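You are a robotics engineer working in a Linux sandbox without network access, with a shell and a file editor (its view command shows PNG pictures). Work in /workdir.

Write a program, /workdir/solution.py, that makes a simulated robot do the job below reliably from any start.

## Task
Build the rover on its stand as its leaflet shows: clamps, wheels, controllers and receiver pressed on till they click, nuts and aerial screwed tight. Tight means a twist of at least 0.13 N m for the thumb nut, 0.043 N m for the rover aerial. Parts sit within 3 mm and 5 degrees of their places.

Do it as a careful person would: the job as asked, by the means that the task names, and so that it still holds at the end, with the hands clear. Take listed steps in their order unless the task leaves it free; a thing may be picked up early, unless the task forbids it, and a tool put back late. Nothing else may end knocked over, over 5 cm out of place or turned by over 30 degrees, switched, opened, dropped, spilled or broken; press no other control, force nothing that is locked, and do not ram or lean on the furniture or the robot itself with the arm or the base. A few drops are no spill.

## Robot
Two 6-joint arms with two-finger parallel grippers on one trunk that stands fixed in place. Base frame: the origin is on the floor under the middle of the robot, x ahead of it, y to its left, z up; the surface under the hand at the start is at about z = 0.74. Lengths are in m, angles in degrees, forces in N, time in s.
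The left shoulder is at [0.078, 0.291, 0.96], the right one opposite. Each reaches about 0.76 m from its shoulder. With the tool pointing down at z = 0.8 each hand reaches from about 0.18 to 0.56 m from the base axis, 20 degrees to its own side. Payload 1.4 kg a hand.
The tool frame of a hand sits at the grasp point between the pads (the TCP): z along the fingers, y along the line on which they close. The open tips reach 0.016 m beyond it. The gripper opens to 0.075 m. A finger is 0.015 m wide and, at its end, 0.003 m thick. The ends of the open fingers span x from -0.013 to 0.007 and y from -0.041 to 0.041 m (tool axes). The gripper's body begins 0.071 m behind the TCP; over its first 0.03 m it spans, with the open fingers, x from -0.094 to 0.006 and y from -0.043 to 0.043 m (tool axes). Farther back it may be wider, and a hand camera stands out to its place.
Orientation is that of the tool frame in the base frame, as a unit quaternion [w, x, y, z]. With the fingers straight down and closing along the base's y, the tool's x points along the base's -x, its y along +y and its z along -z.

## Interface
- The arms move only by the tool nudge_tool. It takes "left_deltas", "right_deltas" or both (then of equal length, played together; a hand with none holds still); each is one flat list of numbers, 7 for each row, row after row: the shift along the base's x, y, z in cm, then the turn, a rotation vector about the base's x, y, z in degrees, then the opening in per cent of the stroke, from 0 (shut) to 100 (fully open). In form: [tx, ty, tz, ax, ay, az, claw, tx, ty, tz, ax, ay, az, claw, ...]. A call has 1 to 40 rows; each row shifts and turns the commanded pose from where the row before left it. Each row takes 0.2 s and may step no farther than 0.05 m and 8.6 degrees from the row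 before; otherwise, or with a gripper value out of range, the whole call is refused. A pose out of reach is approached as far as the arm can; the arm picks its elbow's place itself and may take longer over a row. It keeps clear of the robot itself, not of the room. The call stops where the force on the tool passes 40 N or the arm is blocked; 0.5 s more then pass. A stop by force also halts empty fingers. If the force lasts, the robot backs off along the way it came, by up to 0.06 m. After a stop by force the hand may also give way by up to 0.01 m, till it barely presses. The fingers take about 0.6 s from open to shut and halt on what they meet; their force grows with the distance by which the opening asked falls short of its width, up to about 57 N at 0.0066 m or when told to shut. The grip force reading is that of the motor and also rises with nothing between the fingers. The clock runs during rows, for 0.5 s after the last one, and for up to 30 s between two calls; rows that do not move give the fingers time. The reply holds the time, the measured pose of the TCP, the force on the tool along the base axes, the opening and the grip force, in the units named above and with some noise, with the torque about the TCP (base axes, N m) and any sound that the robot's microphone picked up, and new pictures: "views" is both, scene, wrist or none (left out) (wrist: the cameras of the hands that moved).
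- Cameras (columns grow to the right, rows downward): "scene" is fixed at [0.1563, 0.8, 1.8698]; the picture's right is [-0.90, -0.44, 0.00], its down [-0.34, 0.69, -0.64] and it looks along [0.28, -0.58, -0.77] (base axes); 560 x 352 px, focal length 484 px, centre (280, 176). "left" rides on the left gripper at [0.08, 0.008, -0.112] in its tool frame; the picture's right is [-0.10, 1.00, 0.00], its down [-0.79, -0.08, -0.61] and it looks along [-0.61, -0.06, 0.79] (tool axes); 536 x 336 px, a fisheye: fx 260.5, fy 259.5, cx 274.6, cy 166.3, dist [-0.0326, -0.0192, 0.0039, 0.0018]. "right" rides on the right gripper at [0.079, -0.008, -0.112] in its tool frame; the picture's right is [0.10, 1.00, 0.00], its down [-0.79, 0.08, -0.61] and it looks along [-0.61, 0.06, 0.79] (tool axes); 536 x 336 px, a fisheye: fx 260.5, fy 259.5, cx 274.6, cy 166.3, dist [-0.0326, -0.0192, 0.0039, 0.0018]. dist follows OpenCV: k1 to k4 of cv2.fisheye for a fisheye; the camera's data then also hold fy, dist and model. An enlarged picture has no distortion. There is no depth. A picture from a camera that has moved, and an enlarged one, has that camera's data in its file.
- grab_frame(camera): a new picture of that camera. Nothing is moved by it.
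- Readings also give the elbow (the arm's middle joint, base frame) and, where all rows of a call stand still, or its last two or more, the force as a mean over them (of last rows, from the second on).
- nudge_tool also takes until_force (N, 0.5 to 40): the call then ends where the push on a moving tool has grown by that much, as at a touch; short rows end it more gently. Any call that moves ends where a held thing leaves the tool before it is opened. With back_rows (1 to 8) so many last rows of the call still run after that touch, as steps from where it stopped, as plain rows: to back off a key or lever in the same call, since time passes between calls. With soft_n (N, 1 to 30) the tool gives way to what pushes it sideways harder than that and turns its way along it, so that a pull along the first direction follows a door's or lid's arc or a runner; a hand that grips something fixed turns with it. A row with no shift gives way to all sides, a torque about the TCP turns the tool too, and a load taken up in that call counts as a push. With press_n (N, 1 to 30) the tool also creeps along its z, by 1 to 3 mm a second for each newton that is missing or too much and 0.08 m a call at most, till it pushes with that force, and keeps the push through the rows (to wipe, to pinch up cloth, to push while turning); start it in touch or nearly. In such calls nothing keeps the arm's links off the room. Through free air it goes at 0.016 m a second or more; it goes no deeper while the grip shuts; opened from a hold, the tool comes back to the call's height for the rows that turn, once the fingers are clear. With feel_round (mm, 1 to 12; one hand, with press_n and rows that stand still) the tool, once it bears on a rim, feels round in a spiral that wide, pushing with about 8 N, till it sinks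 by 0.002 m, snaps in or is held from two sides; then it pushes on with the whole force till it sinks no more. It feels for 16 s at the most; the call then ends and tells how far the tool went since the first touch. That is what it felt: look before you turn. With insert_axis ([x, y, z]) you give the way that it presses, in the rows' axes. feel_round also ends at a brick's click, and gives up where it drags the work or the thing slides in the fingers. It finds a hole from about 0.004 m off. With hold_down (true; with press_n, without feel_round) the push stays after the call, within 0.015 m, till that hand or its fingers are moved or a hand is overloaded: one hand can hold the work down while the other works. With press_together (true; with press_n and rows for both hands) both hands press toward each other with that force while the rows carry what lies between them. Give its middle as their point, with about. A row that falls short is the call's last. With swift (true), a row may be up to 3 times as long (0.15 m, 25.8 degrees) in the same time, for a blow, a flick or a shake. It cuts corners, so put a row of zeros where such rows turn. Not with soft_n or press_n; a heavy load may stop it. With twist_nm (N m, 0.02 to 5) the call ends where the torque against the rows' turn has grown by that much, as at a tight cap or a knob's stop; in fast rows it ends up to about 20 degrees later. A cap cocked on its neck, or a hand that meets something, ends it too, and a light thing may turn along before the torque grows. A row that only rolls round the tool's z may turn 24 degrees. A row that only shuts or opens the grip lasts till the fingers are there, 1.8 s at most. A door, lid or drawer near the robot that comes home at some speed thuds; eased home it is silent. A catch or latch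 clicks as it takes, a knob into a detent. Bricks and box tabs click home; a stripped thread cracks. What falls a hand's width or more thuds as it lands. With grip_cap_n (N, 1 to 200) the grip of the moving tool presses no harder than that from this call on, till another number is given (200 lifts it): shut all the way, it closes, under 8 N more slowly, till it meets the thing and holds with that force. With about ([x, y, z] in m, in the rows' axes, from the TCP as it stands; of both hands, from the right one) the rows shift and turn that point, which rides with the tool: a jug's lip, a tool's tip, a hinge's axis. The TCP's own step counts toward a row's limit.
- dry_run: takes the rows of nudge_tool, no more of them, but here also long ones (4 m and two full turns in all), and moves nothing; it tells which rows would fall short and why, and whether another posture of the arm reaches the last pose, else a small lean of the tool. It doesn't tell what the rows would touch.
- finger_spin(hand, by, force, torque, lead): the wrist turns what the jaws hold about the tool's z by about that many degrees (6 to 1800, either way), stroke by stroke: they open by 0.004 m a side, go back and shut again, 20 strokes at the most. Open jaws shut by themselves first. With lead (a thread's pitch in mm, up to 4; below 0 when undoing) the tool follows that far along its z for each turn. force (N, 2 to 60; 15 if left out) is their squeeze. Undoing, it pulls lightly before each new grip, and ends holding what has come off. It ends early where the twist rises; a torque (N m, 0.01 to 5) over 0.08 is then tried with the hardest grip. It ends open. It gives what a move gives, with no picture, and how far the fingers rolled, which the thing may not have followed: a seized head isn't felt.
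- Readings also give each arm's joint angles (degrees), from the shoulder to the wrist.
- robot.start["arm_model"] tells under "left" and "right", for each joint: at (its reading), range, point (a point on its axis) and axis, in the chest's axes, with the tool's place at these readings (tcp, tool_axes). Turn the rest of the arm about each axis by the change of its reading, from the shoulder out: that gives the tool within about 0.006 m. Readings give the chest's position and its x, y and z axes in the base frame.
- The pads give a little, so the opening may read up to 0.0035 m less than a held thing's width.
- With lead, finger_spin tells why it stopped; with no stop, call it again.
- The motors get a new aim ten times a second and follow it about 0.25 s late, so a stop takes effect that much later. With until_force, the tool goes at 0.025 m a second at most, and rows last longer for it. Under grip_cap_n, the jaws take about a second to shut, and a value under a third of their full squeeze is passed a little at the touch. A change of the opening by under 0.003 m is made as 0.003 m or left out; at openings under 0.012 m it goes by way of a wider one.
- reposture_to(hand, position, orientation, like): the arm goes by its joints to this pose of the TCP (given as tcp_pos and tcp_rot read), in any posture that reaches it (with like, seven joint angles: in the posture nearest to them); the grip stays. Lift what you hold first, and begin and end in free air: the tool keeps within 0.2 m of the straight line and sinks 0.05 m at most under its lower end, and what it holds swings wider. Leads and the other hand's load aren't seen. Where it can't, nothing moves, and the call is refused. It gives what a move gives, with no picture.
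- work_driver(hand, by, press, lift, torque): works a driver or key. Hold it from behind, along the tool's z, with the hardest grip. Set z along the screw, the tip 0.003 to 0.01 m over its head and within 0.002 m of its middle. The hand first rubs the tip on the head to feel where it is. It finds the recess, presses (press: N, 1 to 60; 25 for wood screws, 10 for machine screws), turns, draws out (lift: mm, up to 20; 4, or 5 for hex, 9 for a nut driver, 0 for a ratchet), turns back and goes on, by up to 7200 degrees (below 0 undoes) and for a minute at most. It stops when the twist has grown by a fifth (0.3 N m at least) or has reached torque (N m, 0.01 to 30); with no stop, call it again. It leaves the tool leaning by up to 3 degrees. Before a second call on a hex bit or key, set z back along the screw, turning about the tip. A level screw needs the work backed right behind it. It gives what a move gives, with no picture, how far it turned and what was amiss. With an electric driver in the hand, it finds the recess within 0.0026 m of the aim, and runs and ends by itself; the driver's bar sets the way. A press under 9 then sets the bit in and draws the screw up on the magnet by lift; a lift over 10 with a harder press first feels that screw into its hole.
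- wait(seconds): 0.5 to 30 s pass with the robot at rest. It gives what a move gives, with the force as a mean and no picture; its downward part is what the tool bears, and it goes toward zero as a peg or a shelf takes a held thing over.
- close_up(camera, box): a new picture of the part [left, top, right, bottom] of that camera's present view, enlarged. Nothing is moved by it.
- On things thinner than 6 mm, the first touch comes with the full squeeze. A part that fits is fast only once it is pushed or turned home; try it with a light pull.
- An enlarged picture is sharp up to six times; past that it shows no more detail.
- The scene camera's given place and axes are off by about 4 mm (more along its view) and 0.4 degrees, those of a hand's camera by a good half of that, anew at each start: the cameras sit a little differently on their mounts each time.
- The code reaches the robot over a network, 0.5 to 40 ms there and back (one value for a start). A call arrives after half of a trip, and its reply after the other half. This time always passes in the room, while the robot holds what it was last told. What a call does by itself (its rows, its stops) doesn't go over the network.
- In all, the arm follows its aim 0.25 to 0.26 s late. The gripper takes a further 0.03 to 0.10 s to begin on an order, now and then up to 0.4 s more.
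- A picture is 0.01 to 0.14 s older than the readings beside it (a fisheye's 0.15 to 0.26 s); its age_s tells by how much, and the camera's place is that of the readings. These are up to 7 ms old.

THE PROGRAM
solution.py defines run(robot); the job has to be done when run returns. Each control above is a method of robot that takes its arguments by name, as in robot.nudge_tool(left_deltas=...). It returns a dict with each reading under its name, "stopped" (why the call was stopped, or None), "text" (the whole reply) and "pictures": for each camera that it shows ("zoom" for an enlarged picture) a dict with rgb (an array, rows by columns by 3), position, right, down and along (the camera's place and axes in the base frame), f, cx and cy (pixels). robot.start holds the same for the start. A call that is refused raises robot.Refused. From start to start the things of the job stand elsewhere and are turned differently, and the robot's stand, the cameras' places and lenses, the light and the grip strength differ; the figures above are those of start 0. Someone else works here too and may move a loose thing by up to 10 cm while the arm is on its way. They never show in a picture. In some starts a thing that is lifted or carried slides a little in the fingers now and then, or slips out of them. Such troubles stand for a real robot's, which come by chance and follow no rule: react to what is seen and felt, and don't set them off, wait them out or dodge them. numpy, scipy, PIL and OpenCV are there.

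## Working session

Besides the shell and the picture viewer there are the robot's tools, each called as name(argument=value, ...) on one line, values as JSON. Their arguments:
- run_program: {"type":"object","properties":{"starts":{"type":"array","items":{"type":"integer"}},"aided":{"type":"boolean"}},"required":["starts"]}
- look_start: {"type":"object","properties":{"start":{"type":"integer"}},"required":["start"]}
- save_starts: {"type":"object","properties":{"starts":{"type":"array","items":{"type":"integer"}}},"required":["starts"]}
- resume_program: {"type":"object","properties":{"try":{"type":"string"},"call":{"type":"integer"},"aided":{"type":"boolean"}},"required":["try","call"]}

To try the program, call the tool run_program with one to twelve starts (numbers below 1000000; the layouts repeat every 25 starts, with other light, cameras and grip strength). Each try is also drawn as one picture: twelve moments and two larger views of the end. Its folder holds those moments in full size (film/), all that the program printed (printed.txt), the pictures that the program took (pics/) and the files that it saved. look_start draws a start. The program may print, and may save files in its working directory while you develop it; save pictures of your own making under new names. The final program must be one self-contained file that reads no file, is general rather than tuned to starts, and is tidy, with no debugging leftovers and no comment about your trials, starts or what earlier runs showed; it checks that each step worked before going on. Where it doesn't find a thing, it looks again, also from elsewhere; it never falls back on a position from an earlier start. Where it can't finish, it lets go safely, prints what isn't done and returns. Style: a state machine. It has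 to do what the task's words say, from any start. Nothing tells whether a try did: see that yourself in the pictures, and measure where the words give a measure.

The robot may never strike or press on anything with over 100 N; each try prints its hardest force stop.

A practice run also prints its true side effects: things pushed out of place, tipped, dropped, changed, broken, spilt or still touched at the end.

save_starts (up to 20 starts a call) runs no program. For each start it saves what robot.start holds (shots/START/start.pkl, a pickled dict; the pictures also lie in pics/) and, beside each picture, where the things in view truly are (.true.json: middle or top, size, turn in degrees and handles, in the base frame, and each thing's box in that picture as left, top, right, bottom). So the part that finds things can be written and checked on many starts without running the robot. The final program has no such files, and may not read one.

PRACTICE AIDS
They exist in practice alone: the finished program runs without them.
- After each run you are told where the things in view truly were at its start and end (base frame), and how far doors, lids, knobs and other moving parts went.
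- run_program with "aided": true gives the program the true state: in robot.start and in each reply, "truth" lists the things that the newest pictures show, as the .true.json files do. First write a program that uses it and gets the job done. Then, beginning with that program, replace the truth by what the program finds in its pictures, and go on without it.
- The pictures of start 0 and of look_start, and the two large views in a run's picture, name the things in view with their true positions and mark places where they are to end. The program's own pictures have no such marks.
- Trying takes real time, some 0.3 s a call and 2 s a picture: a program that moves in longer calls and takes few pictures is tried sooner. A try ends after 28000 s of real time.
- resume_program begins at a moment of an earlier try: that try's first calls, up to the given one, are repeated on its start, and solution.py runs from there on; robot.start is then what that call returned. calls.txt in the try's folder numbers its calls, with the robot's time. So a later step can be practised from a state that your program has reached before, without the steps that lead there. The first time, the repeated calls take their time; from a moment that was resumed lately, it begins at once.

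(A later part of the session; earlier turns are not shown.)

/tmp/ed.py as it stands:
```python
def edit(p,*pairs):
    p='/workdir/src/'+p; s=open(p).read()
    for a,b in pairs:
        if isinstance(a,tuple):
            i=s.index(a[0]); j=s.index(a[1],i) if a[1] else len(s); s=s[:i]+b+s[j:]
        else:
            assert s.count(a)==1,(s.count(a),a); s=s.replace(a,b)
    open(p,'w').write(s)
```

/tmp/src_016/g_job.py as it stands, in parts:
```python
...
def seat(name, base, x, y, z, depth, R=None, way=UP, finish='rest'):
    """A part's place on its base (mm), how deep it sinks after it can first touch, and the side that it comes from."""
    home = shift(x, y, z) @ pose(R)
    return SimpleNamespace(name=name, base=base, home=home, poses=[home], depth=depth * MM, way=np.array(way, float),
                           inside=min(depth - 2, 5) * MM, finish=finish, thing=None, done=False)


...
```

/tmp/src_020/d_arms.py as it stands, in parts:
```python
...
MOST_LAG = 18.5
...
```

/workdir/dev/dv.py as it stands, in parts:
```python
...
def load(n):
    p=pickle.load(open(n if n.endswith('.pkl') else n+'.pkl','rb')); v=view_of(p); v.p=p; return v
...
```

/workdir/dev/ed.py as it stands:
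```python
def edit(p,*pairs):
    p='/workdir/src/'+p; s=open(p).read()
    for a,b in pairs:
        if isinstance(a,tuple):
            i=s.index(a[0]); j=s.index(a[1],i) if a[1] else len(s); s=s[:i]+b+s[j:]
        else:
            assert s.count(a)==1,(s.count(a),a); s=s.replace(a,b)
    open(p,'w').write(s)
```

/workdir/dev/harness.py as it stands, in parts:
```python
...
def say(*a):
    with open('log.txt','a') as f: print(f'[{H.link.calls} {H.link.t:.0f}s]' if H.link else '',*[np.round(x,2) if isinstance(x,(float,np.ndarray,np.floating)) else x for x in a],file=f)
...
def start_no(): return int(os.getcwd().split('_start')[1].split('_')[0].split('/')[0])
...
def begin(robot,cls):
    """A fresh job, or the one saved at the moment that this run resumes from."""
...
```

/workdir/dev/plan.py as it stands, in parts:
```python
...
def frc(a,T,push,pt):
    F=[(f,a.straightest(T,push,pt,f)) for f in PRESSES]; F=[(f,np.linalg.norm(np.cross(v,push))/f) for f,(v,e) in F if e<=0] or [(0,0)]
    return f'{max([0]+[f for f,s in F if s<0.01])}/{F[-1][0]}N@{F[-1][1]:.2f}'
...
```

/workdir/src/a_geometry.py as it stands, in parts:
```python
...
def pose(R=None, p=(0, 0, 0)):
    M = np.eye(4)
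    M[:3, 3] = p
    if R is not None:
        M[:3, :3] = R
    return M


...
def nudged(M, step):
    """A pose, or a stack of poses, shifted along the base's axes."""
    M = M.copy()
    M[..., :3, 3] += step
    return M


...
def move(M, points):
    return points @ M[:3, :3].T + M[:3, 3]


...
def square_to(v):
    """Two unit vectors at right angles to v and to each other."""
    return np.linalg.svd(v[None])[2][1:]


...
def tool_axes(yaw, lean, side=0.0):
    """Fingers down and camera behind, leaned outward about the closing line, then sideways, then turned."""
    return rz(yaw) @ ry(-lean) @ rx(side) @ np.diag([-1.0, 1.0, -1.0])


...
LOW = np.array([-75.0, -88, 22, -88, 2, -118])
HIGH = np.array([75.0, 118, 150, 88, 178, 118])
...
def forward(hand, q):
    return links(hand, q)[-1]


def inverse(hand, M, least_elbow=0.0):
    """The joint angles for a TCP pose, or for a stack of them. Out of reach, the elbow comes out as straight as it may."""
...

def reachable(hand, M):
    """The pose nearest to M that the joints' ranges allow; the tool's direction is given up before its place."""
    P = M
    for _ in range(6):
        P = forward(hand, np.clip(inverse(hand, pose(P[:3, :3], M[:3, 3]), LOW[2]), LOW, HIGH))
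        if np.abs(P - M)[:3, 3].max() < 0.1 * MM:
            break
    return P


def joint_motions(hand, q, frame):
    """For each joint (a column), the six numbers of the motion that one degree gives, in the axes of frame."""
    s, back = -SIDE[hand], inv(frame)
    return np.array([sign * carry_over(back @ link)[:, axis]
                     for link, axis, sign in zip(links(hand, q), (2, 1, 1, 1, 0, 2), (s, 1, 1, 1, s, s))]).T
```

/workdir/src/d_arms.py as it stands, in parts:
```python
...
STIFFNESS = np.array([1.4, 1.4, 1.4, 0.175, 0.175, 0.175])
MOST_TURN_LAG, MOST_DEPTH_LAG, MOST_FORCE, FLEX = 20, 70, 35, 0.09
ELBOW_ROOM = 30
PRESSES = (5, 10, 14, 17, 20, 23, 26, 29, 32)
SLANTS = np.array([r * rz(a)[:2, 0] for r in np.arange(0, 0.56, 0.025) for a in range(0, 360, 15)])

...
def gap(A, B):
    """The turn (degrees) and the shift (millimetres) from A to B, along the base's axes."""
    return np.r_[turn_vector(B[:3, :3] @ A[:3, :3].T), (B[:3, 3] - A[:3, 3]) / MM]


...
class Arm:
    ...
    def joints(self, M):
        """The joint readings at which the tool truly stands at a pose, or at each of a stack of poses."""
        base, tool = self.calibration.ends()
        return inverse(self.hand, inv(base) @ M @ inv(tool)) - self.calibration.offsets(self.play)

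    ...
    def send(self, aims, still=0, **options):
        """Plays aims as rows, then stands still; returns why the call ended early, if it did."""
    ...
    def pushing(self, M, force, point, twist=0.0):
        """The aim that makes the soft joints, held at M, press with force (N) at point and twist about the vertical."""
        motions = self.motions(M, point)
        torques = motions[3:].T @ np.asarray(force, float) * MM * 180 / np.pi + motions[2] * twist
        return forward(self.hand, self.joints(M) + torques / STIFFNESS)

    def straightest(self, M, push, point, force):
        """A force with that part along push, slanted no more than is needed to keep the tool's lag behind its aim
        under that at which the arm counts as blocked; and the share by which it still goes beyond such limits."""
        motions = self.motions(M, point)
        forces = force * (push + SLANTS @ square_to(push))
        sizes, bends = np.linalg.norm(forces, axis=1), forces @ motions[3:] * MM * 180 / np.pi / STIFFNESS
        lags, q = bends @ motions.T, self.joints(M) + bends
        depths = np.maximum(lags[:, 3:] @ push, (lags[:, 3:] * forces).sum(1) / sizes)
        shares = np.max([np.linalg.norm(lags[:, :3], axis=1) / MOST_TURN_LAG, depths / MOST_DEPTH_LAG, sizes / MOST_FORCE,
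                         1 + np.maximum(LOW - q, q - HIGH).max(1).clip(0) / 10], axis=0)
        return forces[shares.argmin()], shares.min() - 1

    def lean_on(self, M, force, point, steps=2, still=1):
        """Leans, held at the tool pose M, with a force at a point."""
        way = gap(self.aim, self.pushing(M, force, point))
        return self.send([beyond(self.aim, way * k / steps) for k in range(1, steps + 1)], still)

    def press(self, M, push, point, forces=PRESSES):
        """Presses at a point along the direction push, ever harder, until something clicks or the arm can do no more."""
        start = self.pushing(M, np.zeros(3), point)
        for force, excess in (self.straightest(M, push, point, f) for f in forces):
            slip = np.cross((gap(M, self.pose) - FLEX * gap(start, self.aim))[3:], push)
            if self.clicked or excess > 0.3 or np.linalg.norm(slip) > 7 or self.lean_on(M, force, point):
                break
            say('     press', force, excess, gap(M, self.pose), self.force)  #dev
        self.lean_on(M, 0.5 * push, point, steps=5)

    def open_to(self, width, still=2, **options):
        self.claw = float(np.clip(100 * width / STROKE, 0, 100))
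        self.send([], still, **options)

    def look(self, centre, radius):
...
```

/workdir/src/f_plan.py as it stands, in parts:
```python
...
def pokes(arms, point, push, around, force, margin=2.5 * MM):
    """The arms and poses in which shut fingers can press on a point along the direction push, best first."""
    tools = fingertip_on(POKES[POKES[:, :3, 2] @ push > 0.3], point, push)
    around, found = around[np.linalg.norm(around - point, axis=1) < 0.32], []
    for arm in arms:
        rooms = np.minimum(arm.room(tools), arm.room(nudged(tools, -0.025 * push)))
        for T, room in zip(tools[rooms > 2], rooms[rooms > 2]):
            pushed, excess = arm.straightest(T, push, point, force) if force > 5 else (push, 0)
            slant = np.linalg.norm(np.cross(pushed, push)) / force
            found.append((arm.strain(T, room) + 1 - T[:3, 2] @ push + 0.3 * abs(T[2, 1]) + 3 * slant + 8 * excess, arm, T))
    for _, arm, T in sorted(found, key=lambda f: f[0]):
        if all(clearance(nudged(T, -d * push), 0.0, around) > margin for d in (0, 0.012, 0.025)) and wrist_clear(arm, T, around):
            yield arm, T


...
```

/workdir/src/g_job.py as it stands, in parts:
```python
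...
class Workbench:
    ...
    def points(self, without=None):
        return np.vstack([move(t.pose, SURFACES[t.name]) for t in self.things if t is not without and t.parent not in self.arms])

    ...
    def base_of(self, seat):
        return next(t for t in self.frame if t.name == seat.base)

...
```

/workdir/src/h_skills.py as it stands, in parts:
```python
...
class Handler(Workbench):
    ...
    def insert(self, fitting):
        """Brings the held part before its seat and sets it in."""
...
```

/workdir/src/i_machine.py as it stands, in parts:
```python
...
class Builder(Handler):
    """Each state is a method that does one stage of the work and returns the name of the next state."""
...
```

```bash
cd /workdir; for n in 0 1 2 3 4 5 6; do echo "== $n"; awk '/STATE fasten [45]/{p=1} /STATE (check|choose)/{if(p)print; p=0} p' runs/020_start$n/log.txt | grep -E "press|STATE|stopped|heard|snap" | cut -c1-140 | awk '{print}' | tail -n 22 | grep -v "\-5\.\]" | grep -v "\-10\.\]"; done 2>&1 | head -110
```

```text
== 0
[340 512s]    ! nudge_tool stopped: stopped in row 3 (right hand): the arm was blocked (hand on something outside); the commanded pose is no
[340 512s]      press [  1.4  -0.  -14. ] [ 0.51 -0.34 -0.05  1.47  1.8   4.88] [-3.  -1.8  0.6]
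[343 516s] STATE check 4 clamp
[344 516s] STATE fasten 4 clamp
[354 528s]      press [  1.4  -0.  -14. ] [-1.12  1.76 -0.78 -2.04 -3.71 -4.05] [-8.  -2.1 15.2]
[355 529s]      press [  4.11   1.1  -17.  ] [-1.11  1.6  -0.66 -1.   -3.31 -4.38] [-5.  -1.6 18.8]
[356 530s]      press [  7.24   1.94 -20.  ] [-1.3   1.34 -0.83 -0.69 -4.15 -5.  ] [-9.  -2.8 20.5]
[357 531s]    TEXT heard: snap
[357 531s]      press [ 10.     2.68 -23.  ] [-1.4   1.41 -0.95 -0.92 -4.59 -6.59] [-5.7 -1.8 24.6]
[360 536s] STATE check 4 clamp
[558 804s] STATE fasten 5 clamp
[567 824s]      press [  0.   0. -14.] [-0.27  0.29  0.01 -2.49 -0.88 -0.5 ] [-8.  -4.4 14.5]
[568 825s]      press [  0.   0. -17.] [-0.27  0.29  0.11 -2.42 -0.82 -0.91] [ 2.5  0.9 17.7]
[569 826s]      press [  0.   0. -20.] [-0.41  0.5  -0.   -2.71 -1.12 -1.68] [-1.8 -0.8 19.1]
[570 828s]    TEXT heard: snap
[570 828s]      press [  0.   0. -23.] [-0.69  0.87 -0.11 -4.09 -2.13 -4.41] [ 0.5  0.6 21.7]
[573 832s] STATE check 5 clamp
== 1
== 2
== 3
[272 483s] STATE fasten 4 clamp
[280 502s]      press [  0.09  -0.34 -14.  ] [-0.28  0.83 -0.38 -4.1  -1.12 -3.29] [ 0.1 -0.4 13. ]
[281 503s]      press [  2.1  -2.1 -17. ] [-0.35  1.   -0.52 -4.44 -3.2  -4.05] [-4.1  3.  14.8]
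[282 504s]      press [  4.33  -2.5  -20.  ] [-0.32  0.93 -0.47 -3.63 -3.39 -4.59] [-2.1  1.1 19.5]
[283 506s]    TEXT heard: snap
[283 506s]      press [  6.47  -3.74 -23.  ] [-0.37  0.57 -0.63 -2.89 -3.61 -5.6 ] [-6.7  3.2 21. ]
[286 510s] STATE check 4 clamp
[315 551s] STATE fasten 5 clamp
[322 566s]      press [  0.   0. -14.] [-0.12  0.53 -0.1  -1.87  0.2  -0.5 ] [ 0.7 -0.4 13.3]
[323 567s]      press [  0.   0. -17.] [-0.19  0.62 -0.11 -2.47 -0.5  -1.27] [ 0.1 -0.6 17.3]
[324 568s]      press [  0.   0. -20.] [-0.37  0.48 -0.09 -2.99 -0.3  -1.79] [ 0.4 -0.2 19.4]
[325 569s]    TEXT heard: snap
[325 569s]      press [  0.   0. -23.] [-0.15  0.93 -0.22 -4.57  0.65 -4.81] [ 0.7 -0.3 21.6]
[328 574s] STATE check 5 clamp
== 4
[340 525s] STATE fasten 5 clamp
[349 536s]      press [  0.   0. -14.] [ 0.53  0.51 -0.06 -2.52  2.33  0.09] [ 1.  -0.4 14.7]
[350 538s]      press [  0.   0. -17.] [ 0.61  0.59 -0.07 -2.83  2.62 -0.43] [-1.   0.3 17.3]
[351 539s]      press [  0.   0. -20.] [ 0.61  0.62  0.05 -3.22  2.82 -0.93] [ 1.7 -1.2 20.9]
[352 540s]      press [  0.   0. -23.] [ 0.85  1.18 -0.09 -4.89  3.55 -2.58] [ 1.7 -0.3 22.6]
[353 541s]      press [  0.   0. -26.] [ 0.7   1.5  -0.19 -5.18  3.94 -3.3 ] [-0.6 -0.3 26.4]
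[354 542s]      press [  0.19  -0.7  -29.  ] [ 0.86  1.82 -0.07 -6.32  4.58 -8.63] [-2.3  1.  26.7]
[357 547s] STATE check 5 clamp
[358 547s] STATE fasten 5 clamp
[366 557s]      press [  0.   0. -14.] [-0.02  0.39 -0.33 -0.5   0.15  0.13] [-1.1  0.7 15.2]
[367 558s]      press [  0.   0. -17.] [-0.1   0.33 -0.15 -0.68  0.46 -0.07] [ 4. -2. 17.]
[368 560s]      press [  0.   0. -20.] [ 0.08  0.48 -0.24 -0.87  0.84 -1.07] [-0.2  0.1 19.6]
[369 561s]      press [  0.   0. -23.] [ 0.24  0.64 -0.27 -1.99  1.7  -2.4 ] [-1.6 -0.2 22.5]
[370 562s]      press [  0.   0. -26.] [ 0.49  0.73 -0.08 -2.76  2.77 -3.39] [ 1.6 -1.5 24.6]
[371 563s]      press [  0.36  -0.63 -29.  ] [ 0.64  1.2  -0.26 -3.77  3.01 -7.34] [-1.5  1.7 27.3]
[372 564s]    ! nudge_tool stopped: stopped in row 3 (left hand): the arm was blocked (hand on something outside); the commanded pose is now
[372 564s]      press [  0.62  -2.32 -32.  ] [-0.83  0.4  -0.24 -1.09 -1.61  2.64] [0.  1.4 1.2]
[375 569s] STATE check 5 clamp
== 5
[306 460s] STATE fasten 4 clamp
[316 480s]      press [  0.   0. -14.] [-0.28  0.76 -0.13 -1.37 -0.36 -0.08] [-2.6 -0.1 13.7]
[317 481s]      press [  0.   0. -17.] [-0.27  0.76 -0.14 -2.42 -0.63 -0.98] [ 0.3 -0.5 17.2]
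[318 482s]    TEXT heard: snap
[318 482s]      press [  1.5  -0.  -20. ] [-0.37  0.66 -0.23 -2.52 -1.09 -2.16] [-0.5  0.3 20.1]
[321 487s] STATE check 4 clamp
[381 581s] STATE fasten 5 clamp
[391 602s]      press [  0.   0. -14.] [-0.17  0.43 -0.05 -0.07 -1.13  1.56] [-0.3 -0.1 12.2]
[392 603s]      press [  0.   0. -17.] [-0.1   0.21 -0.09 -0.45 -1.21  1.11] [-1.5 -0.1 15.3]
[393 604s]      press [  0.   0. -20.] [-0.08  0.47 -0.03 -0.62 -0.99  0.77] [-1.1 -0.2 18.4]
[394 605s]    TEXT heard: snap
[394 605s]      press [  0.   0. -23.] [-0.2   0.79 -0.02 -1.13 -1.22 -0.48] [-0.7  1.  21.5]
[397 610s] STATE check 5 clamp
== 6
[258 387s] STATE fasten 4 clamp
[268 404s]      press [  0.   0. -14.] [-0.26  0.38  0.18 -1.31 -1.11  0.87] [ 2.9  0.7 14.9]
[269 405s]      press [  0.   0. -17.] [-0.26  0.87  0.02 -2.08 -1.09 -0.3 ] [-3.6 -0.7 15.1]
[270 406s]      press [  0.   0. -20.] [-0.26  0.86  0.08 -2.2  -1.14 -1.5 ] [ 1.7  0.  20.2]
[271 407s]    TEXT heard: snap
[271 407s]      press [  1.67  -0.45 -23.  ] [-0.51  1.1  -0.02 -3.22 -2.28 -4.57] [-0.9  0.5 22.9]
[274 411s] STATE check 4 clamp
```

```bash
cd /workdir; ls runs/020_start0 | head; sed -n 320,342p runs/020_start0/calls.txt | cut -c1-330
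```

```text
calls.txt
ck
film
film.png
log.txt
overview.pkl
pics
printed.txt
solution.py
tr
320 488.0 s nudge_tool
321 488.0 s close_up
322 490.1 s nudge_tool
323 491.0 s nudge_tool
324 492.1 s nudge_tool
325 493.3 s nudge_tool
326 494.9 s nudge_tool
327 496.7 s nudge_tool
328 498.1 s nudge_tool
329 499.6 s nudge_tool
330 499.7 s close_up
331 502.5 s nudge_tool
332 502.6 s close_up
333 504.4 s nudge_tool
334 505.2 s nudge_tool
335 505.9 s nudge_tool
336 506.7 s nudge_tool
337 507.6 s nudge_tool
338 508.8 s nudge_tool
339 509.9 s nudge_tool
340 511.6 s nudge_tool
341 513.4 s nudge_tool
342 514.7 s nudge_tool
```

```bash
cd /workdir; cat > /tmp/lag.py <<'EOF'
import sys,glob,pickle,re,builtins
sys.path.insert(0,'/tmp/src_020')
from i_machine import *
builtins.say=lambda *a:None
np.set_printoptions(suppress=True,linewidth=200)
for d in sorted(glob.glob('runs/020_start*')):
    L=open(d+'/log.txt').read().split('\n')
    for i,l in enumerate(L):
        m=re.match(r'\[(\d+) .*STATE fasten (\d+)',l)
        if not m or int(m[2])<4: continue
        rows=[];blocked=False
        for k in L[i+1:]:
            if 'STATE' in k: break
            if 'blocked' in k: blocked=True
            mm=re.search(r'press \[([^\]]*)\] \[([^\]]*)\]',k)
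            if mm: rows.append((np.array(mm[1].split(),float),np.array(mm[2].split(),float),blocked)); blocked=False
        if not rows: continue
        w=pickle.load(open(f'{d}/ck/{int(m[1]):04d}_fasten.pkl','rb')); seat=w.seat
        thing, base = seat.thing, w.base_of(seat).pose
        way, home = base[:3, :3] @ seat.way, base @ seat.home
        point = home[:3, 3] + way * (move(pose(home[:3, :3]), SURFACES[thing.name]) @ way).max()
        arm, tool = next(pokes(w.arms, point, -way, w.points(thing), 26))
        print(d[-6:],seat.name,arm.hand,'q',np.round(arm.joints(tool)),'z',np.round(tool[:3,2],2))
        for F,g,b in rows[-2:]:
            A=arm.pushing(tool,F,point); Z=arm.pushing(tool,0*F,point); lag=gap(Z,A)
            print('    ',np.round(F),'ang',round(np.linalg.norm(lag[:3]),1),np.round(lag[3:]),'n',round(np.linalg.norm(lag[3:])),'alongF',round(lag[3:]@F/np.linalg.norm(F)),'tz',round(lag[3:]@tool[:3,2]),'dq',np.round(inverse(arm.hand,A)-inverse(arm.hand,Z),1),'BLOCKED' if b else '')
EOF
python /tmp/lag.py
```

```text
start0 clamp right q [ 17.  66.  49.  22.  71. -21.] z [ 0.5   0.5  -0.71]
     [  0.   0. -10.] ang 14.6 [-51. -20. -77.] n 94 alongF 77 tz 19 dq [0.1 4.4 2.7 7.4 1.8 0. ] 
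     [  1.   0. -14.] ang 18.3 [-64. -28. -99.] n 121 alongF 91 tz 24 dq [ 0.   6.   3.5  8.7  2.8 -0.2] BLOCKED
start0 clamp right q [ 17.  66.  49.  23.  71. -21.] z [ 0.5   0.5  -0.71]
     [  0.   0. -10.] ang 14.6 [-50. -20. -77.] n 94 alongF 77 tz 19 dq [0.1 4.4 2.7 7.4 1.8 0. ] 
     [  1.  -0. -14.] ang 18.5 [-64. -31. -99.] n 122 alongF 92 tz 23 dq [-0.1  6.   3.5  8.7  3.1 -0.2] BLOCKED
start0 clamp right q [ 17.  66.  48.  23.  71. -21.] z [ 0.5   0.5  -0.71]
     [  7.   2. -20.] ang 17.9 [ -59.  -36. -117.] n 136 alongF 87 tz 35 dq [-0.2  8.   4.   5.5  5.  -1. ] 
     [ 10.   3. -23.] ang 18.2 [ -58.  -41. -127.] n 146 alongF 89 tz 41 dq [-0.3  9.   4.2  4.2  6.1 -1.5] 
start0 clamp right q [ 25.  60.  50.  55.  75. -49.] z [ 0.09  0.33 -0.94]
     [  0.   0. -20.] ang 14.1 [-49. -26. -79.] n 96 alongF 79 tz 61 dq [0.1 7.2 3.9 2.9 1.1 0. ] 
     [  0.   0. -23.] ang 16.2 [-57. -30. -89.] n 110 alongF 89 tz 69 dq [0.1 8.3 4.5 3.3 1.3 0. ] 
start3 clamp left q [ 28.  63.  49.  40.  77. -89.] z [ 0.25 -0.43 -0.87]
     [  4.  -2. -20.] ang 18.2 [ -66.   31. -109.] n 131 alongF 89 tz 65 dq [ 0.2  7.9  4.1  5.9 -0.3  1.1] 
     [  6.  -4. -23.] ang 18.0 [ -66.   30. -119.] n 139 alongF 91 tz 73 dq [ 0.3  8.9  4.4  4.4 -0.4  0.8] 
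start3 clamp left q [ 39.  55.  60.  53.  91. -67.] z [ 0.12 -0.12 -0.98]
     [  0.   0. -20.] ang 14.2 [-51.  22. -76.] n 94 alongF 76 tz 66 dq [ 0.1  7.   3.8  2.6 -4.6  0.8] 
     [  0.   0. -23.] ang 16.3 [-59.  26. -87.] n 108 alongF 87 tz 75 dq [ 0.2  8.   4.4  3.  -5.3  1. ] 
start4 clamp left q [ 26.  66.  44.  45.  73. -91.] z [ 0.25 -0.43 -0.87]
     [  2.  -2. -17.] ang 18.1 [-68.  25. -97.] n 121 alongF 84 tz 56 dq [ 0.5  7.   3.8  6.9 -0.8  1.3] 
     [  4.  -2. -20.] ang 18.4 [ -68.   30. -108.] n 131 alongF 87 tz 63 dq [ 0.2  8.   4.2  5.8 -0.1  1.1] 
start4 clamp left q [ 31.  58.  55.  58.  72. -58.] z [ 0.   -0.34 -0.94]
     [  0.   0. -20.] ang 13.4 [-43.  31. -72.] n 90 alongF 72 tz 58 dq [ 0.   7.   3.9  2.4  1.4 -0. ] 
     [  0.   0. -23.] ang 15.4 [-51.  36. -82.] n 103 alongF 82 tz 65 dq [ 0.1  8.1  4.4  2.7  1.6 -0. ] 
start4 clamp left q [ 31.  58.  55.  58.  72. -58.] z [ 0.   -0.34 -0.94]
     [  0.   0. -26.] ang 17.4 [-59.  41. -91.] n 116 alongF 91 tz 72 dq [ 0.1  9.2  5.   3.1  1.8 -0. ] 
     [  0.  -1. -29.] ang 18.4 [ -64.   41. -100.] n 126 alongF 99 tz 80 dq [ 0.3 10.2  5.5  2.7  1.5 -0.1] 
start4 clamp left q [ 31.  58.  55.  58.  72. -58.] z [ 0.   -0.34 -0.94]
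     [  0.  -1. -29.] ang 18.2 [ -63.   42. -100.] n 126 alongF 99 tz 80 dq [ 0.2 10.1  5.5  2.6  1.7 -0.1] 
     [  1.  -2. -32.] ang 18.2 [ -68.   36. -109.] n 133 alongF 105 tz 90 dq [ 0.7 11.1  5.8  1.3  0.5 -0.2] BLOCKED
start5 clamp right q [ 15.  62.  50.  43. 104.  28.] z [ 0.48 -0.13 -0.87]
     [  0.   0. -17.] ang 17.8 [-71. -12. -83.] n 110 alongF 83 tz 39 dq [ 0.   6.7  3.9  7.  -2.   0. ] 
     [  2.  -0. -20.] ang 18.4 [-74. -14. -93.] n 120 alongF 87 tz 47 dq [-0.1  7.8  4.3  6.2 -2.   0.1] 
start5 clamp right q [ 17.  49.  72.  52.  85. -26.] z [ 0.12  0.12 -0.98]
     [  0.   0. -20.] ang 9.1 [-36.  -7. -57.] n 68 alongF 57 tz 51 dq [ 0.   6.2  3.4 -0.6 -1.   0. ] 
     [  0.   0. -23.] ang 10.5 [-42.  -8. -65.] n 78 alongF 65 tz 58 dq [ 0.1  7.2  3.9 -0.6 -1.2  0. ] 
start5 wheel left q [ 25.  78.  61. -28.  57.  79.] z [ 0.47 -0.81 -0.34]
     [ -0. -17.   0.] ang 13.1 [-55. -69.  36.] n 95 alongF 69 tz 18 dq [ 6.6 -1.  -1.3 -3.8 -5.7  1.3] 
     [ -0. -20.   0.] ang 15.4 [-66. -80.  42.] n 112 alongF 80 tz 20 dq [ 7.7 -1.2 -1.5 -4.4 -6.7  1.5] 
start5 wheel left q [ 25.  78.  61. -28.  57.  79.] z [ 0.47 -0.81 -0.34]
     [ -0. -17.   0.] ang 13.1 [-55. -69.  36.] n 95 alongF 69 tz 18 dq [ 6.6 -1.  -1.2 -3.8 -5.7  1.3] 
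     [ -0. -20.   0.] ang 15.4 [-66. -80.  42.] n 111 alongF 80 tz 20 dq [ 7.7 -1.2 -1.5 -4.4 -6.7  1.5] BLOCKED
start6 clamp right q [ 9. 65. 43. 60. 91. 93.] z [ 0.17  0.   -0.98]
     [  0.   0. -20.] ang 18.1 [-67. -24. -92.] n 117 alongF 92 tz 79 dq [ 0.   7.7  4.3  5.5  4.4 -0.9] 
     [  2.  -0. -23.] ang 18.3 [ -66.  -31. -103.] n 126 alongF 98 tz 90 dq [-0.3  8.7  4.6  4.   5.8 -0.6] 
start7 clamp right q [ 10.  59.  55.  52.  68. -47.] z [ 0.25  0.43 -0.87]
     [  0.   0. -20.] ang 18.4 [-72. -23. -80.] n 110 alongF 80 tz 41 dq [ 0.   7.6  4.3  6.1  3.7 -0. ] 
     [  2.  -0. -23.] ang 18.6 [-71. -30. -90.] n 118 alongF 85 tz 47 dq [-0.3  8.6  4.7  4.8  5.1 -0.5] 
```

```bash
cd /workdir; cat > solution.py <<'EOF'
import sys; sys.path.insert(0,'/workdir/dev')
from harness import *
from i_machine import *
def run(robot):
    job=Builder(robot); a=job.arms[1]
    def trial(tag,yaw,lean,xy,F,n,hold,slant=0,back=True):
        a.claw=0; Q=pose(tool_axes(yaw,lean),(*xy,0.775)); a.send([nudged(Q,UP*0.03),Q],1)
        a.send([nudged(Q,-UP*0.022)],1); M=a.pose; pt=move(M,PAD); d=-UP+slant*rz(yaw)[:,0]
        fs=list(np.linspace(0,F,n+1)[1:])+[F]*hold+([0.7*F,0.4*F,0.15*F] if back else [])
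        aims=[a.pushing(M,f*d,pt) for f in fs]; t0=robot.nudge_tool(right_deltas=[0,0,0,0,0,0,0.])['t']
        st=a.send(aims); m=re.search(r'row (\d+)',st or ''); k=min(int(m[1])-1,len(aims)-1) if m else n-1
        g=gap(M,aims[k])
        print(tag,'F',F,'n',n,'hold',hold,'slant',slant,'| row',k+1,'f',round(fs[k],1),'lag',round(np.linalg.norm(g[:3]),1),np.round(g[3:]),round(np.linalg.norm(g[3:])),'dq',np.round(inverse('right',aims[k])-a.joints(M)),'moved',np.round(gap(M,a.pose)[3:]),'BLOCKED' if m else 'ok',(st or '')[30:70])
        a.send([nudged(Q,UP*0.03)],0)
    for tag,yaw,lean,xy in (('far',-25,40,(0.62,-0.60)),('near',-35,40,(0.42,-0.55)),('down',-35,10,(0.42,-0.55))):
        F=20 if tag=='far' else 32
        trial(tag,yaw,lean,xy,F,36,0)
        trial(tag,yaw,lean,xy,F,12,0)
        trial(tag,yaw,lean,xy,F,7,1)
        trial(tag,yaw,lean,xy,28,36,0,0.45)
        trial(tag,yaw,lean,xy,28,10,1,0.45)
EOF
```

```text
(no output)
```

run_program(starts=[1])

```text
start 1: the program ran to its end; ended at 144 s after 80 calls; force stops 2, the hardest at 40 N; side effects: none; picture: runs/024_start1/film.png
truly, at the start (base frame, m): gear motor middle [0.467, 0.073, 0.75], turned 119.0 degrees; gear motor middle [0.53, -0.193, 0.75], turned 94.0 degrees; gear motor middle [0.583, 0.169, 0.75], turned 126.0 degrees; gear motor middle [0.686, -0.209, 0.75], turned 80.0 degrees; rover battery middle [0.449, -0.057, 0.749], turned 16.0 degrees; rover deck middle [0.64, -0.509, 0.747], turned 143.0 degrees; rover wheel middle [0.54, 0.243, 0.772], turned 113.0 degrees; rover wheel middle [0.53, -0.311, 0.772], turned 115.0 degrees; rover wheel middle [0.54, 0.295, 0.772], turned 113.0 degrees; rover wheel middle [0.538, -0.362, 0.772], turned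 115.0 degrees; motor clamp middle [0.743, 0.216, 0.748], turned -43.0 degrees; thumb nut middle [0.425, 0.236, 0.746], turned 87.0 degrees; motor clamp middle [0.436, -0.195, 0.748], turned -36.0 degrees; thumb nut middle [0.611, -0.23, 0.746], turned 81.0 degrees; motor controller middle [0.53, -0.122, 0.748], turned 26.0 degrees; motor controller middle [0.353, -0.164, 0.748], turned 24.0 degrees
truly, at the end (base frame, m): gear motor middle [0.467, 0.073, 0.75], turned 119.0 degrees; gear motor middle [0.53, -0.193, 0.75], turned 94.0 degrees; gear motor middle [0.583, 0.169, 0.75], turned 126.0 degrees; gear motor middle [0.686, -0.209, 0.75], turned 80.0 degrees; rover battery middle [0.449, -0.057, 0.749], turned 16.0 degrees; rover deck middle [0.64, -0.509, 0.747], turned 143.0 degrees; rover wheel middle [0.54, 0.243, 0.772], turned 113.0 degrees; rover wheel middle [0.53, -0.311, 0.772], turned 115.0 degrees; rover wheel middle [0.54, 0.295, 0.772], turned 113.0 degrees; rover wheel middle [0.538, -0.362, 0.772], turned 115.0 degrees; motor clamp middle [0.743, 0.216, 0.748], turned -43.0 degrees; thumb nut middle [0.425, 0.236, 0.746], turned 87.0 degrees; motor clamp middle [0.436, -0.195, 0.748], turned -36.0 degrees; thumb nut middle [0.611, -0.23, 0.746], turned 81.0 degrees; motor controller middle [0.53, -0.122, 0.748], turned 26.0 degrees; motor controller middle [0.353, -0.164, 0.748], turned 24.0 degrees
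far F 20 n 36 hold 0 slant 0 | row 36 f 20.0 lag 29.0 [-117.   61. -131.] 186 dq [-0.  9.  5. 15.  0.  0.] moved [-2.  1. -1.] ok 
far F 20 n 12 hold 0 slant 0 | row 12 f 20.0 lag 29.1 [-118.   62. -131.] 187 dq [ 0.  9.  5. 15.  0. -0.] moved [-1. -0. -1.] ok 
far F 20 n 7 hold 1 slant 0 | row 7 f 20.0 lag 29.2 [-118.   63. -132.] 187 dq [ 0.  9.  5. 15.  0. -0.] moved [-1.  1. -1.] ok 
far F 28 n 36 hold 0 slant 0.45 | row 36 f 28.0 lag 20.9 [ -86.   50. -141.] 173 dq [ 0. 11.  5.  5.  0. -0.] moved [ 0.  1. -1.] ok 
far F 28 n 10 hold 1 slant 0.45 | row 10 f 28.0 lag 20.5 [ -85.   49. -140.] 171 dq [ 0. 11.  5.  5.  0. -0.] moved [-0.  2. -3.] ok 
near F 32 n 36 hold 0 slant 0 | row 36 f 32.0 lag 40.2 [-159.  110.  -92.] 214 dq [-0. 10.  6. 24.  0. -0.] moved [-1. -0. -0.] ok 
near F 32 n 12 hold 0 slant 0 | row 12 f 32.0 lag 40.3 [-158.  111.  -93.] 215 dq [ 0. 10.  6. 24.  0. -0.] moved [-0.  1. -1.] ok 
near F 32 n 7 hold 1 slant 0 | row 7 f 32.0 lag 39.8 [-156.  110.  -91.] 212 dq [ 0. 10.  6. 24.  0. -0.] moved [-0.  1. -1.] ok 
near F 28 n 36 hold 0 slant 0.45 | row 36 f 28.0 lag 13.7 [-50.  34. -62.] 87 dq [ 0.  7.  2.  5.  0. -0.] moved [ 0.  1. -0.] ok 
near F 28 n 10 hold 1 slant 0.45 | row 10 f 28.0 lag 13.7 [-50.  35. -62.] 87 dq [-0.  7.  2.  5.  0. -0.] moved [ 0.  0. -0.] ok 
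down F 32 n 36 hold 0 slant 0 | row 36 f 32.0 lag 15.0 [-63.  45. -79.] 110 dq [ 0. 10.  5.  0. -0.  0.] moved [-0.  0. -0.] ok 
down F 32 n 12 hold 0 slant 0 | row 12 f 32.0 lag 14.8 [-62.  43. -79.] 110 dq [ 0. 10.  5.  0.  0. -0.] moved [ 0.  1. -1.] ok 
down F 32 n 7 hold 1 slant 0 | row 7 f 32.0 lag 14.9 [-63.  43. -79.] 110 dq [ 0. 10.  5.  0.  0. -0.] moved [-1.  0. -1.] ok 
down F 28 n 36 hold 0 slant 0.45 | row 36 f 28.0 lag 10.7 [ 37. -26. -47.] 65 dq [  0.   7.   1. -18.   0.  -0.] moved [ 2. -1.  0.] ok 
down F 28 n 10 hold 1 slant 0.45 | row 10 f 28.0 lag 10.5 [ 36. -25. -47.] 64 dq [  0.   7.   1. -18.   0.  -0.] moved [ 5. -2. -0.] ok
```

```bash
cd /workdir; grep -n -i "stop" runs/024_start1/calls.txt | head; cat > /tmp/e2.py <<'EOF'
import sys; sys.path.insert(0,'/workdir/dev')
from ed import edit
edit('d_arms.py',
 ("MOST_TURN_LAG, MOST_DEPTH_LAG, MOST_FORCE, FLEX = 20, 70, 35, 0.09\n","MOST_LAG, MOST_FORCE = 21, 34\n"),
 ("PRESSES = (5, 10, 14, 17, 20, 23, 26, 29, 32)\n","PRESSES = (5, 12, 18, 24, 28, 32)\n"),
 ("np.arange(0, 0.56, 0.025)","np.arange(0, 0.36, 0.025)"),
 (("    def straightest(","    def lean_on("),'''    def straightest(self, M, push, point, force):
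        """A force with that part along push, slanted no more than is needed to keep the wrist's lag behind its aim
        moderate and the aim within the joints' ranges; and the share by which it still goes beyond that."""
        motions = self.motions(M, point)
        forces = force * (push + SLANTS @ square_to(push))
        bends = forces @ motions[3:] * MM * 180 / np.pi / STIFFNESS
        q = self.joints(M) + bends
        shares = np.max([np.linalg.norm(bends @ motions[:3].T, axis=1) / MOST_LAG, np.linalg.norm(forces, axis=1) / MOST_FORCE,
                         1 + np.maximum(LOW - q, q - HIGH).max(1).clip(0) / 6], axis=0)
        return forces[shares.argmin()], shares.min() - 1

'''),
 (("    def press(","    def open_to("),'''    def press(self, M, push, point, forces=PRESSES):
        """Presses at a point along the direction push, ever harder, until something clicks. Each press eases off
        within its call, since an arm that ends a call far behind its aim counts as blocked."""
        light = forces[0] * push
        self.lean_on(M, light, point)
        for force, excess in (self.straightest(M, push, point, f) for f in forces[1:]):
            if self.clicked or excess > 0.7 or np.linalg.norm(np.cross(gap(M, self.pose)[3:], push)) > 7:
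                break
            if self.send([self.pushing(M, light + k * (force - light), point) for k in (0.25, 0.5, 0.7, 0.85, 1, 1, 1, 0.6, 0.25, 0)]):
                break
            say('     press', force, excess, gap(M, self.pose), self.force)  #dev
        self.lean_on(M, 0.5 * push, point, steps=3)

'''))
edit('f_plan.py',("3 * slant + 8 * excess","2 * slant + 3 * excess"))
EOF
python /tmp/e2.py; cd dev; cat > /tmp/t.py <<'EOF'
import sys; sys.path.insert(0,'/workdir/src')
from i_machine import *
np.set_printoptions(suppress=True,precision=1)
rng=np.random.default_rng(0)
for k in range(12):
    q=np.array([10,50,60,40,90,0.])+rng.normal(0,10,6); j=[3,3,3,2,4,5,0,1,3,3,2,2][k]; q[j]=[92,95,-93,15,181,123,80,122,90,100,14,18][k]
    M=forward('right',q)
    if k>=10: M=nudged(M,np.array([.01,0,0]))
    P=reachable('right',M); print(q,inverse('right',P),gap(M,P))
EOF
python /tmp/t.py; sed -i 's/F=\[(f,np.linalg.norm(np.cross(v,push))\/f) for f,(v,e) in F if e<=0\]/F=[(f,np.linalg.norm(np.cross(v,push))\/f) for f,(v,e) in F if e<=0.7]/' plan.py;  for n in 0 6; do (timeout 400 python plan.py $n > /tmp/p$n.txt 2>&1 &) ; done; sleep 70; cut -c1-230 /tmp/p0.txt /tmp/p6.txt | grep -v ^motor
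```

```text
[11.3 48.7 66.4 92.  84.6  3.6] [11.3 44.6 71.4 87.1 84.6  3.6] [ 0.8 -3.9  0.  -0.  -0.  -0. ]
[23.  59.5 53.  95.  83.8  0.4] [23.  51.2 64.7 84.6 83.8  0.4] [ 2.7 -6.4  0.   0.   0.   0. ]
[-13.3  47.8  47.5 -93.   84.6  -3.2] [-13.3  34.4  66.9 -88.   84.6  -3.2] [ 2.5 10.7  0.   0.1 -0.  -0. ]
[14.1 60.4 15.  53.7 83.3  3.5] [14.1 57.  22.  50.1 83.3  3.5] [-0.  -0.  -0.  -1.1 -0.3 -0.6]
[ 19.   50.9  52.6  30.8 181.    2.2] [  19.2   56.    52.2   85.5  178.  -113.8] [-55.5 166.4   2.    0.    0.    0. ]
[ -0.1  47.9  58.4  45.4  92.1 123. ] [ -0.3  48.8  56.5  46.5  92.  117.8] [-2.4  0.2  4.4 -0.   0.  -0. ]
[80.  48.7 67.8 54.9 77.4 15.1] [75.  42.5 79.1 45.6 81.8 38.4] [  0.    0.  -28.3  36.4  -4.1  -0. ]
[ 23.5 122.   62.6  36.9 104.6  19.6] [ 23.5 118.   71.4  27.9 104.6  19.6] [ 1.7 -3.9  0.   0.   0.   0. ]
[28.  63.2 63.6 90.  90.   6.6] [28.  61.  66.4 87.3 90.   6.6] [ 0.9 -1.8 -0.   0.  -0.   0. ]
[ -2.9  54.   64.3 100.   78.2  -6.6] [-2.9 42.4 77.2 86.7 78.2 -6.6] [ -0.6 -12.   -0.    0.    0.   -0. ]
[ 5.6 38.3 14.  35.  93.3 -2.6] [ 5.5 35.2 22.  30.1 93.2 -2.6] [ 0.  -0.  -0.  -4.8 -0.5 -5.9]
[25.8 63.2 18.  18.  90.5  6.8] [25.4 61.7 22.  15.5 90.1  6.8] [-0.  -0.   0.  -7.6 -3.6 -3.8]
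start 0 [597.81 -64.72]
clamp     19.2s  | r w8 lean 35 az  12 > lean 35 az  40 stage 1.2 | l w8 lean 35 az  40 > lean 80 az -36 fit 0.8 poke r lean 45 az  45 12/32N@0.35
clamp      2.1s  | l w8 lean 36 az -25 > lean 80 az -36 fit 1.4 poke r lean 20 az  30 24/32N@0.10
wheel      1.1s  | l w20 lean 55 az  -7 > lean 55 az  -0 fit 1.5 VICE3 l lean 50 az -22 yaw-21 tilt-2 o37 at[ -9. -14.   3.] room22 0.7s poke l lean 70 az -60 24/32N@0.17
wheel      1.5s  | r w20 lean 40 az  -0 > lean 40 az  -0 fit 1.1 VICE3 r lean 40 az  22 yaw20 tilt2 o36 at[-10.  13.   2.] room34 0.6s poke r lean 70 az  60 24/32N@0.12
wheel      1.0s  | l w20 lean 30 az  -7 > lean 30 az  -0 fit 0.9 VICE3 l lean 30 az -24 yaw-20 tilt-3 o36 at[-13. -13.   1.] room38 0.5s poke l lean 70 az -75 32/32N@0.00
wheel      1.5s  | r w20 lean 15 az   1 > lean 15 az  -0 fit 0.7 VICE3 r lean 10 az  -1 yaw-18 tilt3 o36 at[14. 13. -1.] room17 0.8s poke r lean 65 az  75 28/32N@0.05
battery    0.1s  | r w35 lean 34 az  25 > lean 35 az  -0 fit 0.5
deck       0.1s  | r w52 lean 45 az -22 > lean 45 az  -0 fit 2.2
nut        0.7s  | r w20 lean 45 az  74 > lean 45 az  45 fit 0.4 arc r 105 lean 55 az  75
nut        0.5s  | r w20 lean 25 az  74 > lean 25 az  45 fit 0.3 arc r 135 lean 45 az  90
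controller 1.9s  | l w20 lean 40 az  -3 > lean 40 az -60 stage 0.9 | r w27 lean 40 az  30 > lean 40 az  -0 fit 0.3 poke r lean 30 az  15 12/32N@0.35 hand 12/32N@0.35
controller 0.7s  | r w20 lean 50 az -42 > lean 50 az  90 fit 2.9 poke r lean 30 az  30 18/32N@0.28 hand 18/32N@0.25
receiver   1.9s  | l w22 lean 30 az   6 > lean 30 az  60 stage 1.4 | r w34 lean 30 az -30 > lean 30 az  -0 fit 0.8 poke r lean 20 az  30 24/32N@0.08 hand 18/32N@0.23
aerial     0.7s  | l w12 lean 15 az   0 > lean 15 az -30 stage 0.5 | r w12 lean 55 az  75 > lean 55 az  45 fit 0.4 arc r 45 lean 50 az  45
start 6 [ 543.9  -163.63]
clamp     14.7s  | r w8 lean 20 az   1 > lean 20 az -40 stage 1.2 | r w8 lean 35 az -40 > lean 80 az -36 fit 1.0 poke r lean 30 az  45 18/32N@0.23
clamp      3.7s  | r w8 lean 30 az -58 > lean 79 az -31 fit 3.3 poke r lean 10 az  45 32/32N@0.00
wheel      1.7s  | r w20 lean 36 az   0 > lean 35 az  -0 fit 1.0 VICE3 r lean 40 az -23 yaw-20 tilt-2 o36 at[-10. -13.   2.] room38 0.7s poke l lean 70 az -60 24/32N@0.10
wheel      1.9s  | r w20 lean 25 az  -4 > lean 25 az  -0 fit 0.8 VICE3 r lean 30 az  24 yaw19 tilt3 o36 at[-13.  13.   1.] room48 0.6s poke r lean 65 az  60 24/32N@0.18
wheel      1.1s  | l w20 lean 41 az   0 > lean 40 az  -0 fit 1.2 VICE3 r lean 10 az   1 yaw17 tilt-3 o36 at[ 14. -13.  -1.] room37 0.6s poke l lean 70 az -90 32/32N@0.00
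wheel      1.0s  | r w20 lean 15 az  -3 > lean 15 az  -0 fit 0.7 VICE3 r lean  0 az   0 yaw-24 tilt0 o39 at[11. 13. -1.] room32 0.5s poke r lean 60 az  75 24/32N@0.30
battery    0.2s  | r w35 lean 36 az  47 > lean 35 az  -0 fit 0.6
deck       0.3s  | r w52 lean 45 az  -6 > lean 45 az  -0 fit 0.8
nut        0.8s  | r w20 lean 30 az  44 > lean 30 az  30 fit 0.2 arc r 135 lean 55 az  75
nut        0.2s  | r w20 lean 25 az-114 > lean 25 az  45 fit 0.4 arc r 225 lean  0 az   0
controller 0.6s  | r w27 lean 20 az -88 > lean 20 az  -0 fit 0.1 poke r lean 20 az  15 24/32N@0.10 hand 24/32N@0.10
controller 0.8s  | r w27 lean 15 az  45 > lean 15 az  -0 fit 0.1 poke r lean 20 az  15 24/32N@0.08 hand 32/32N@0.00
receiver   2.7s  | l w34 lean 15 az  52 > lean 15 az-110 stage 0.8 | r w34 lean 30 az  70 > lean 30 az  -0 fit 0.7 poke r lean 10 az  15 32/32N@0.00 hand 18/32N@0.20
aerial     1.4s  | l w12 lean 15 az -13 > lean 15 az-105 stage 0.3 | r w12 lean 35 az  75 > lean 35 az  30 fit 0.3 arc r 120 lean 50 az  75
```

```bash
cd /workdir; cat > /tmp/e3.py <<'EOF'
import sys; sys.path.insert(0,'/workdir/dev')
from ed import edit
edit('a_geometry.py',
 (("def reachable(","def joint_motions("),'''def reachable(hand, M):
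    """The pose nearest to M that the joints' ranges allow; a little of the tool's direction is given up before its place."""
    nearest = M
    for attempt in range(5):
        P = forward(hand, np.clip(inverse(hand, pose(nearest[:3, :3], M[:3, 3]), LOW[2]), LOW, HIGH))
        if attempt and np.linalg.norm((P - M)[:3, :3]) > 0.2:
            break
        nearest = P
    return nearest


'''))
EOF
python /tmp/e3.py; python /tmp/t.py | cut -c60-; cat > dev/full.py <<'EOF'
import sys; sys.path.insert(0,'/workdir/dev')
from harness import *
from i_machine import *
ONLY={}
def run(robot):
    choose,finish=Builder.do_choose,Builder.do_finish
    def do_choose(self):
        for i,s in enumerate(self.seats): s.done|=i not in ONLY.get(start_no()%25,range(18))
        return choose(self)
    def do_finish(self):
        if self.seat and not self.seat.done and self.seat.name!='deck':
            say('SKIPPED',self.seats.index(self.seat),self.seat.name); print('SKIPPED',self.seats.index(self.seat),self.seat.name)
            self.seat.done=True; self.visits=0
            if any(a.load for a in self.arms): finish(self)
            return 'choose'
        return finish(self)
    Builder.do_choose,Builder.do_finish=do_choose,do_finish
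    begin(robot,Builder).run()
EOF
sed 's/^ONLY={}/ONLY={**{k:range(10) for k in (1,2,4,7,8,9)},**{k:range(10,18) for k in (0,3,5,6,10,11)}}/' dev/full.py > solution.py; python -c "
import sys; sys.path.insert(0,'src'); import i_machine"; python -m pyflakes src/*.py 2>/dev/null | grep -v "may be undefined\|unable to detect" | head; df -h /workdir | tail -1
```

```text
3.6] [ 0.8 -3.9 -0.  -0.  -0.  -0. ]
0.4] [ 2.7 -6.4  0.  -0.  -0.   0. ]
8.   84.6  -3.2] [ 1.1  4.9  0.  19.9 -4.7 -5.6]
3.5] [-0.  -0.  -0.  -1.1 -0.3 -0.6]
   88.   178.  -118. ] [-55.5 166.4   2.   44.4  14.  -70.7]
6.5  92.  117.8] [-2.4  0.2  4.4 -0.   0.  -0. ]
5.1] [-0.   0.  -5.  39.8 -4.6 -0. ]
7.9 104.6  19.6] [ 1.7 -3.9  0.   0.   0.   0. ]
6.6] [ 0.9 -1.8 -0.   0.  -0.   0. ]
78.2 -6.6] [ -0.6 -12.   -0.   37.   -1.9 -34.2]
2.6] [ 0.  -0.  -0.  -4.8 -0.5 -5.9]
6.8] [-0.  -0.   0.  -7.6 -3.6 -3.8]
/dev/vda        252G  6.4G   75G   8% /
```

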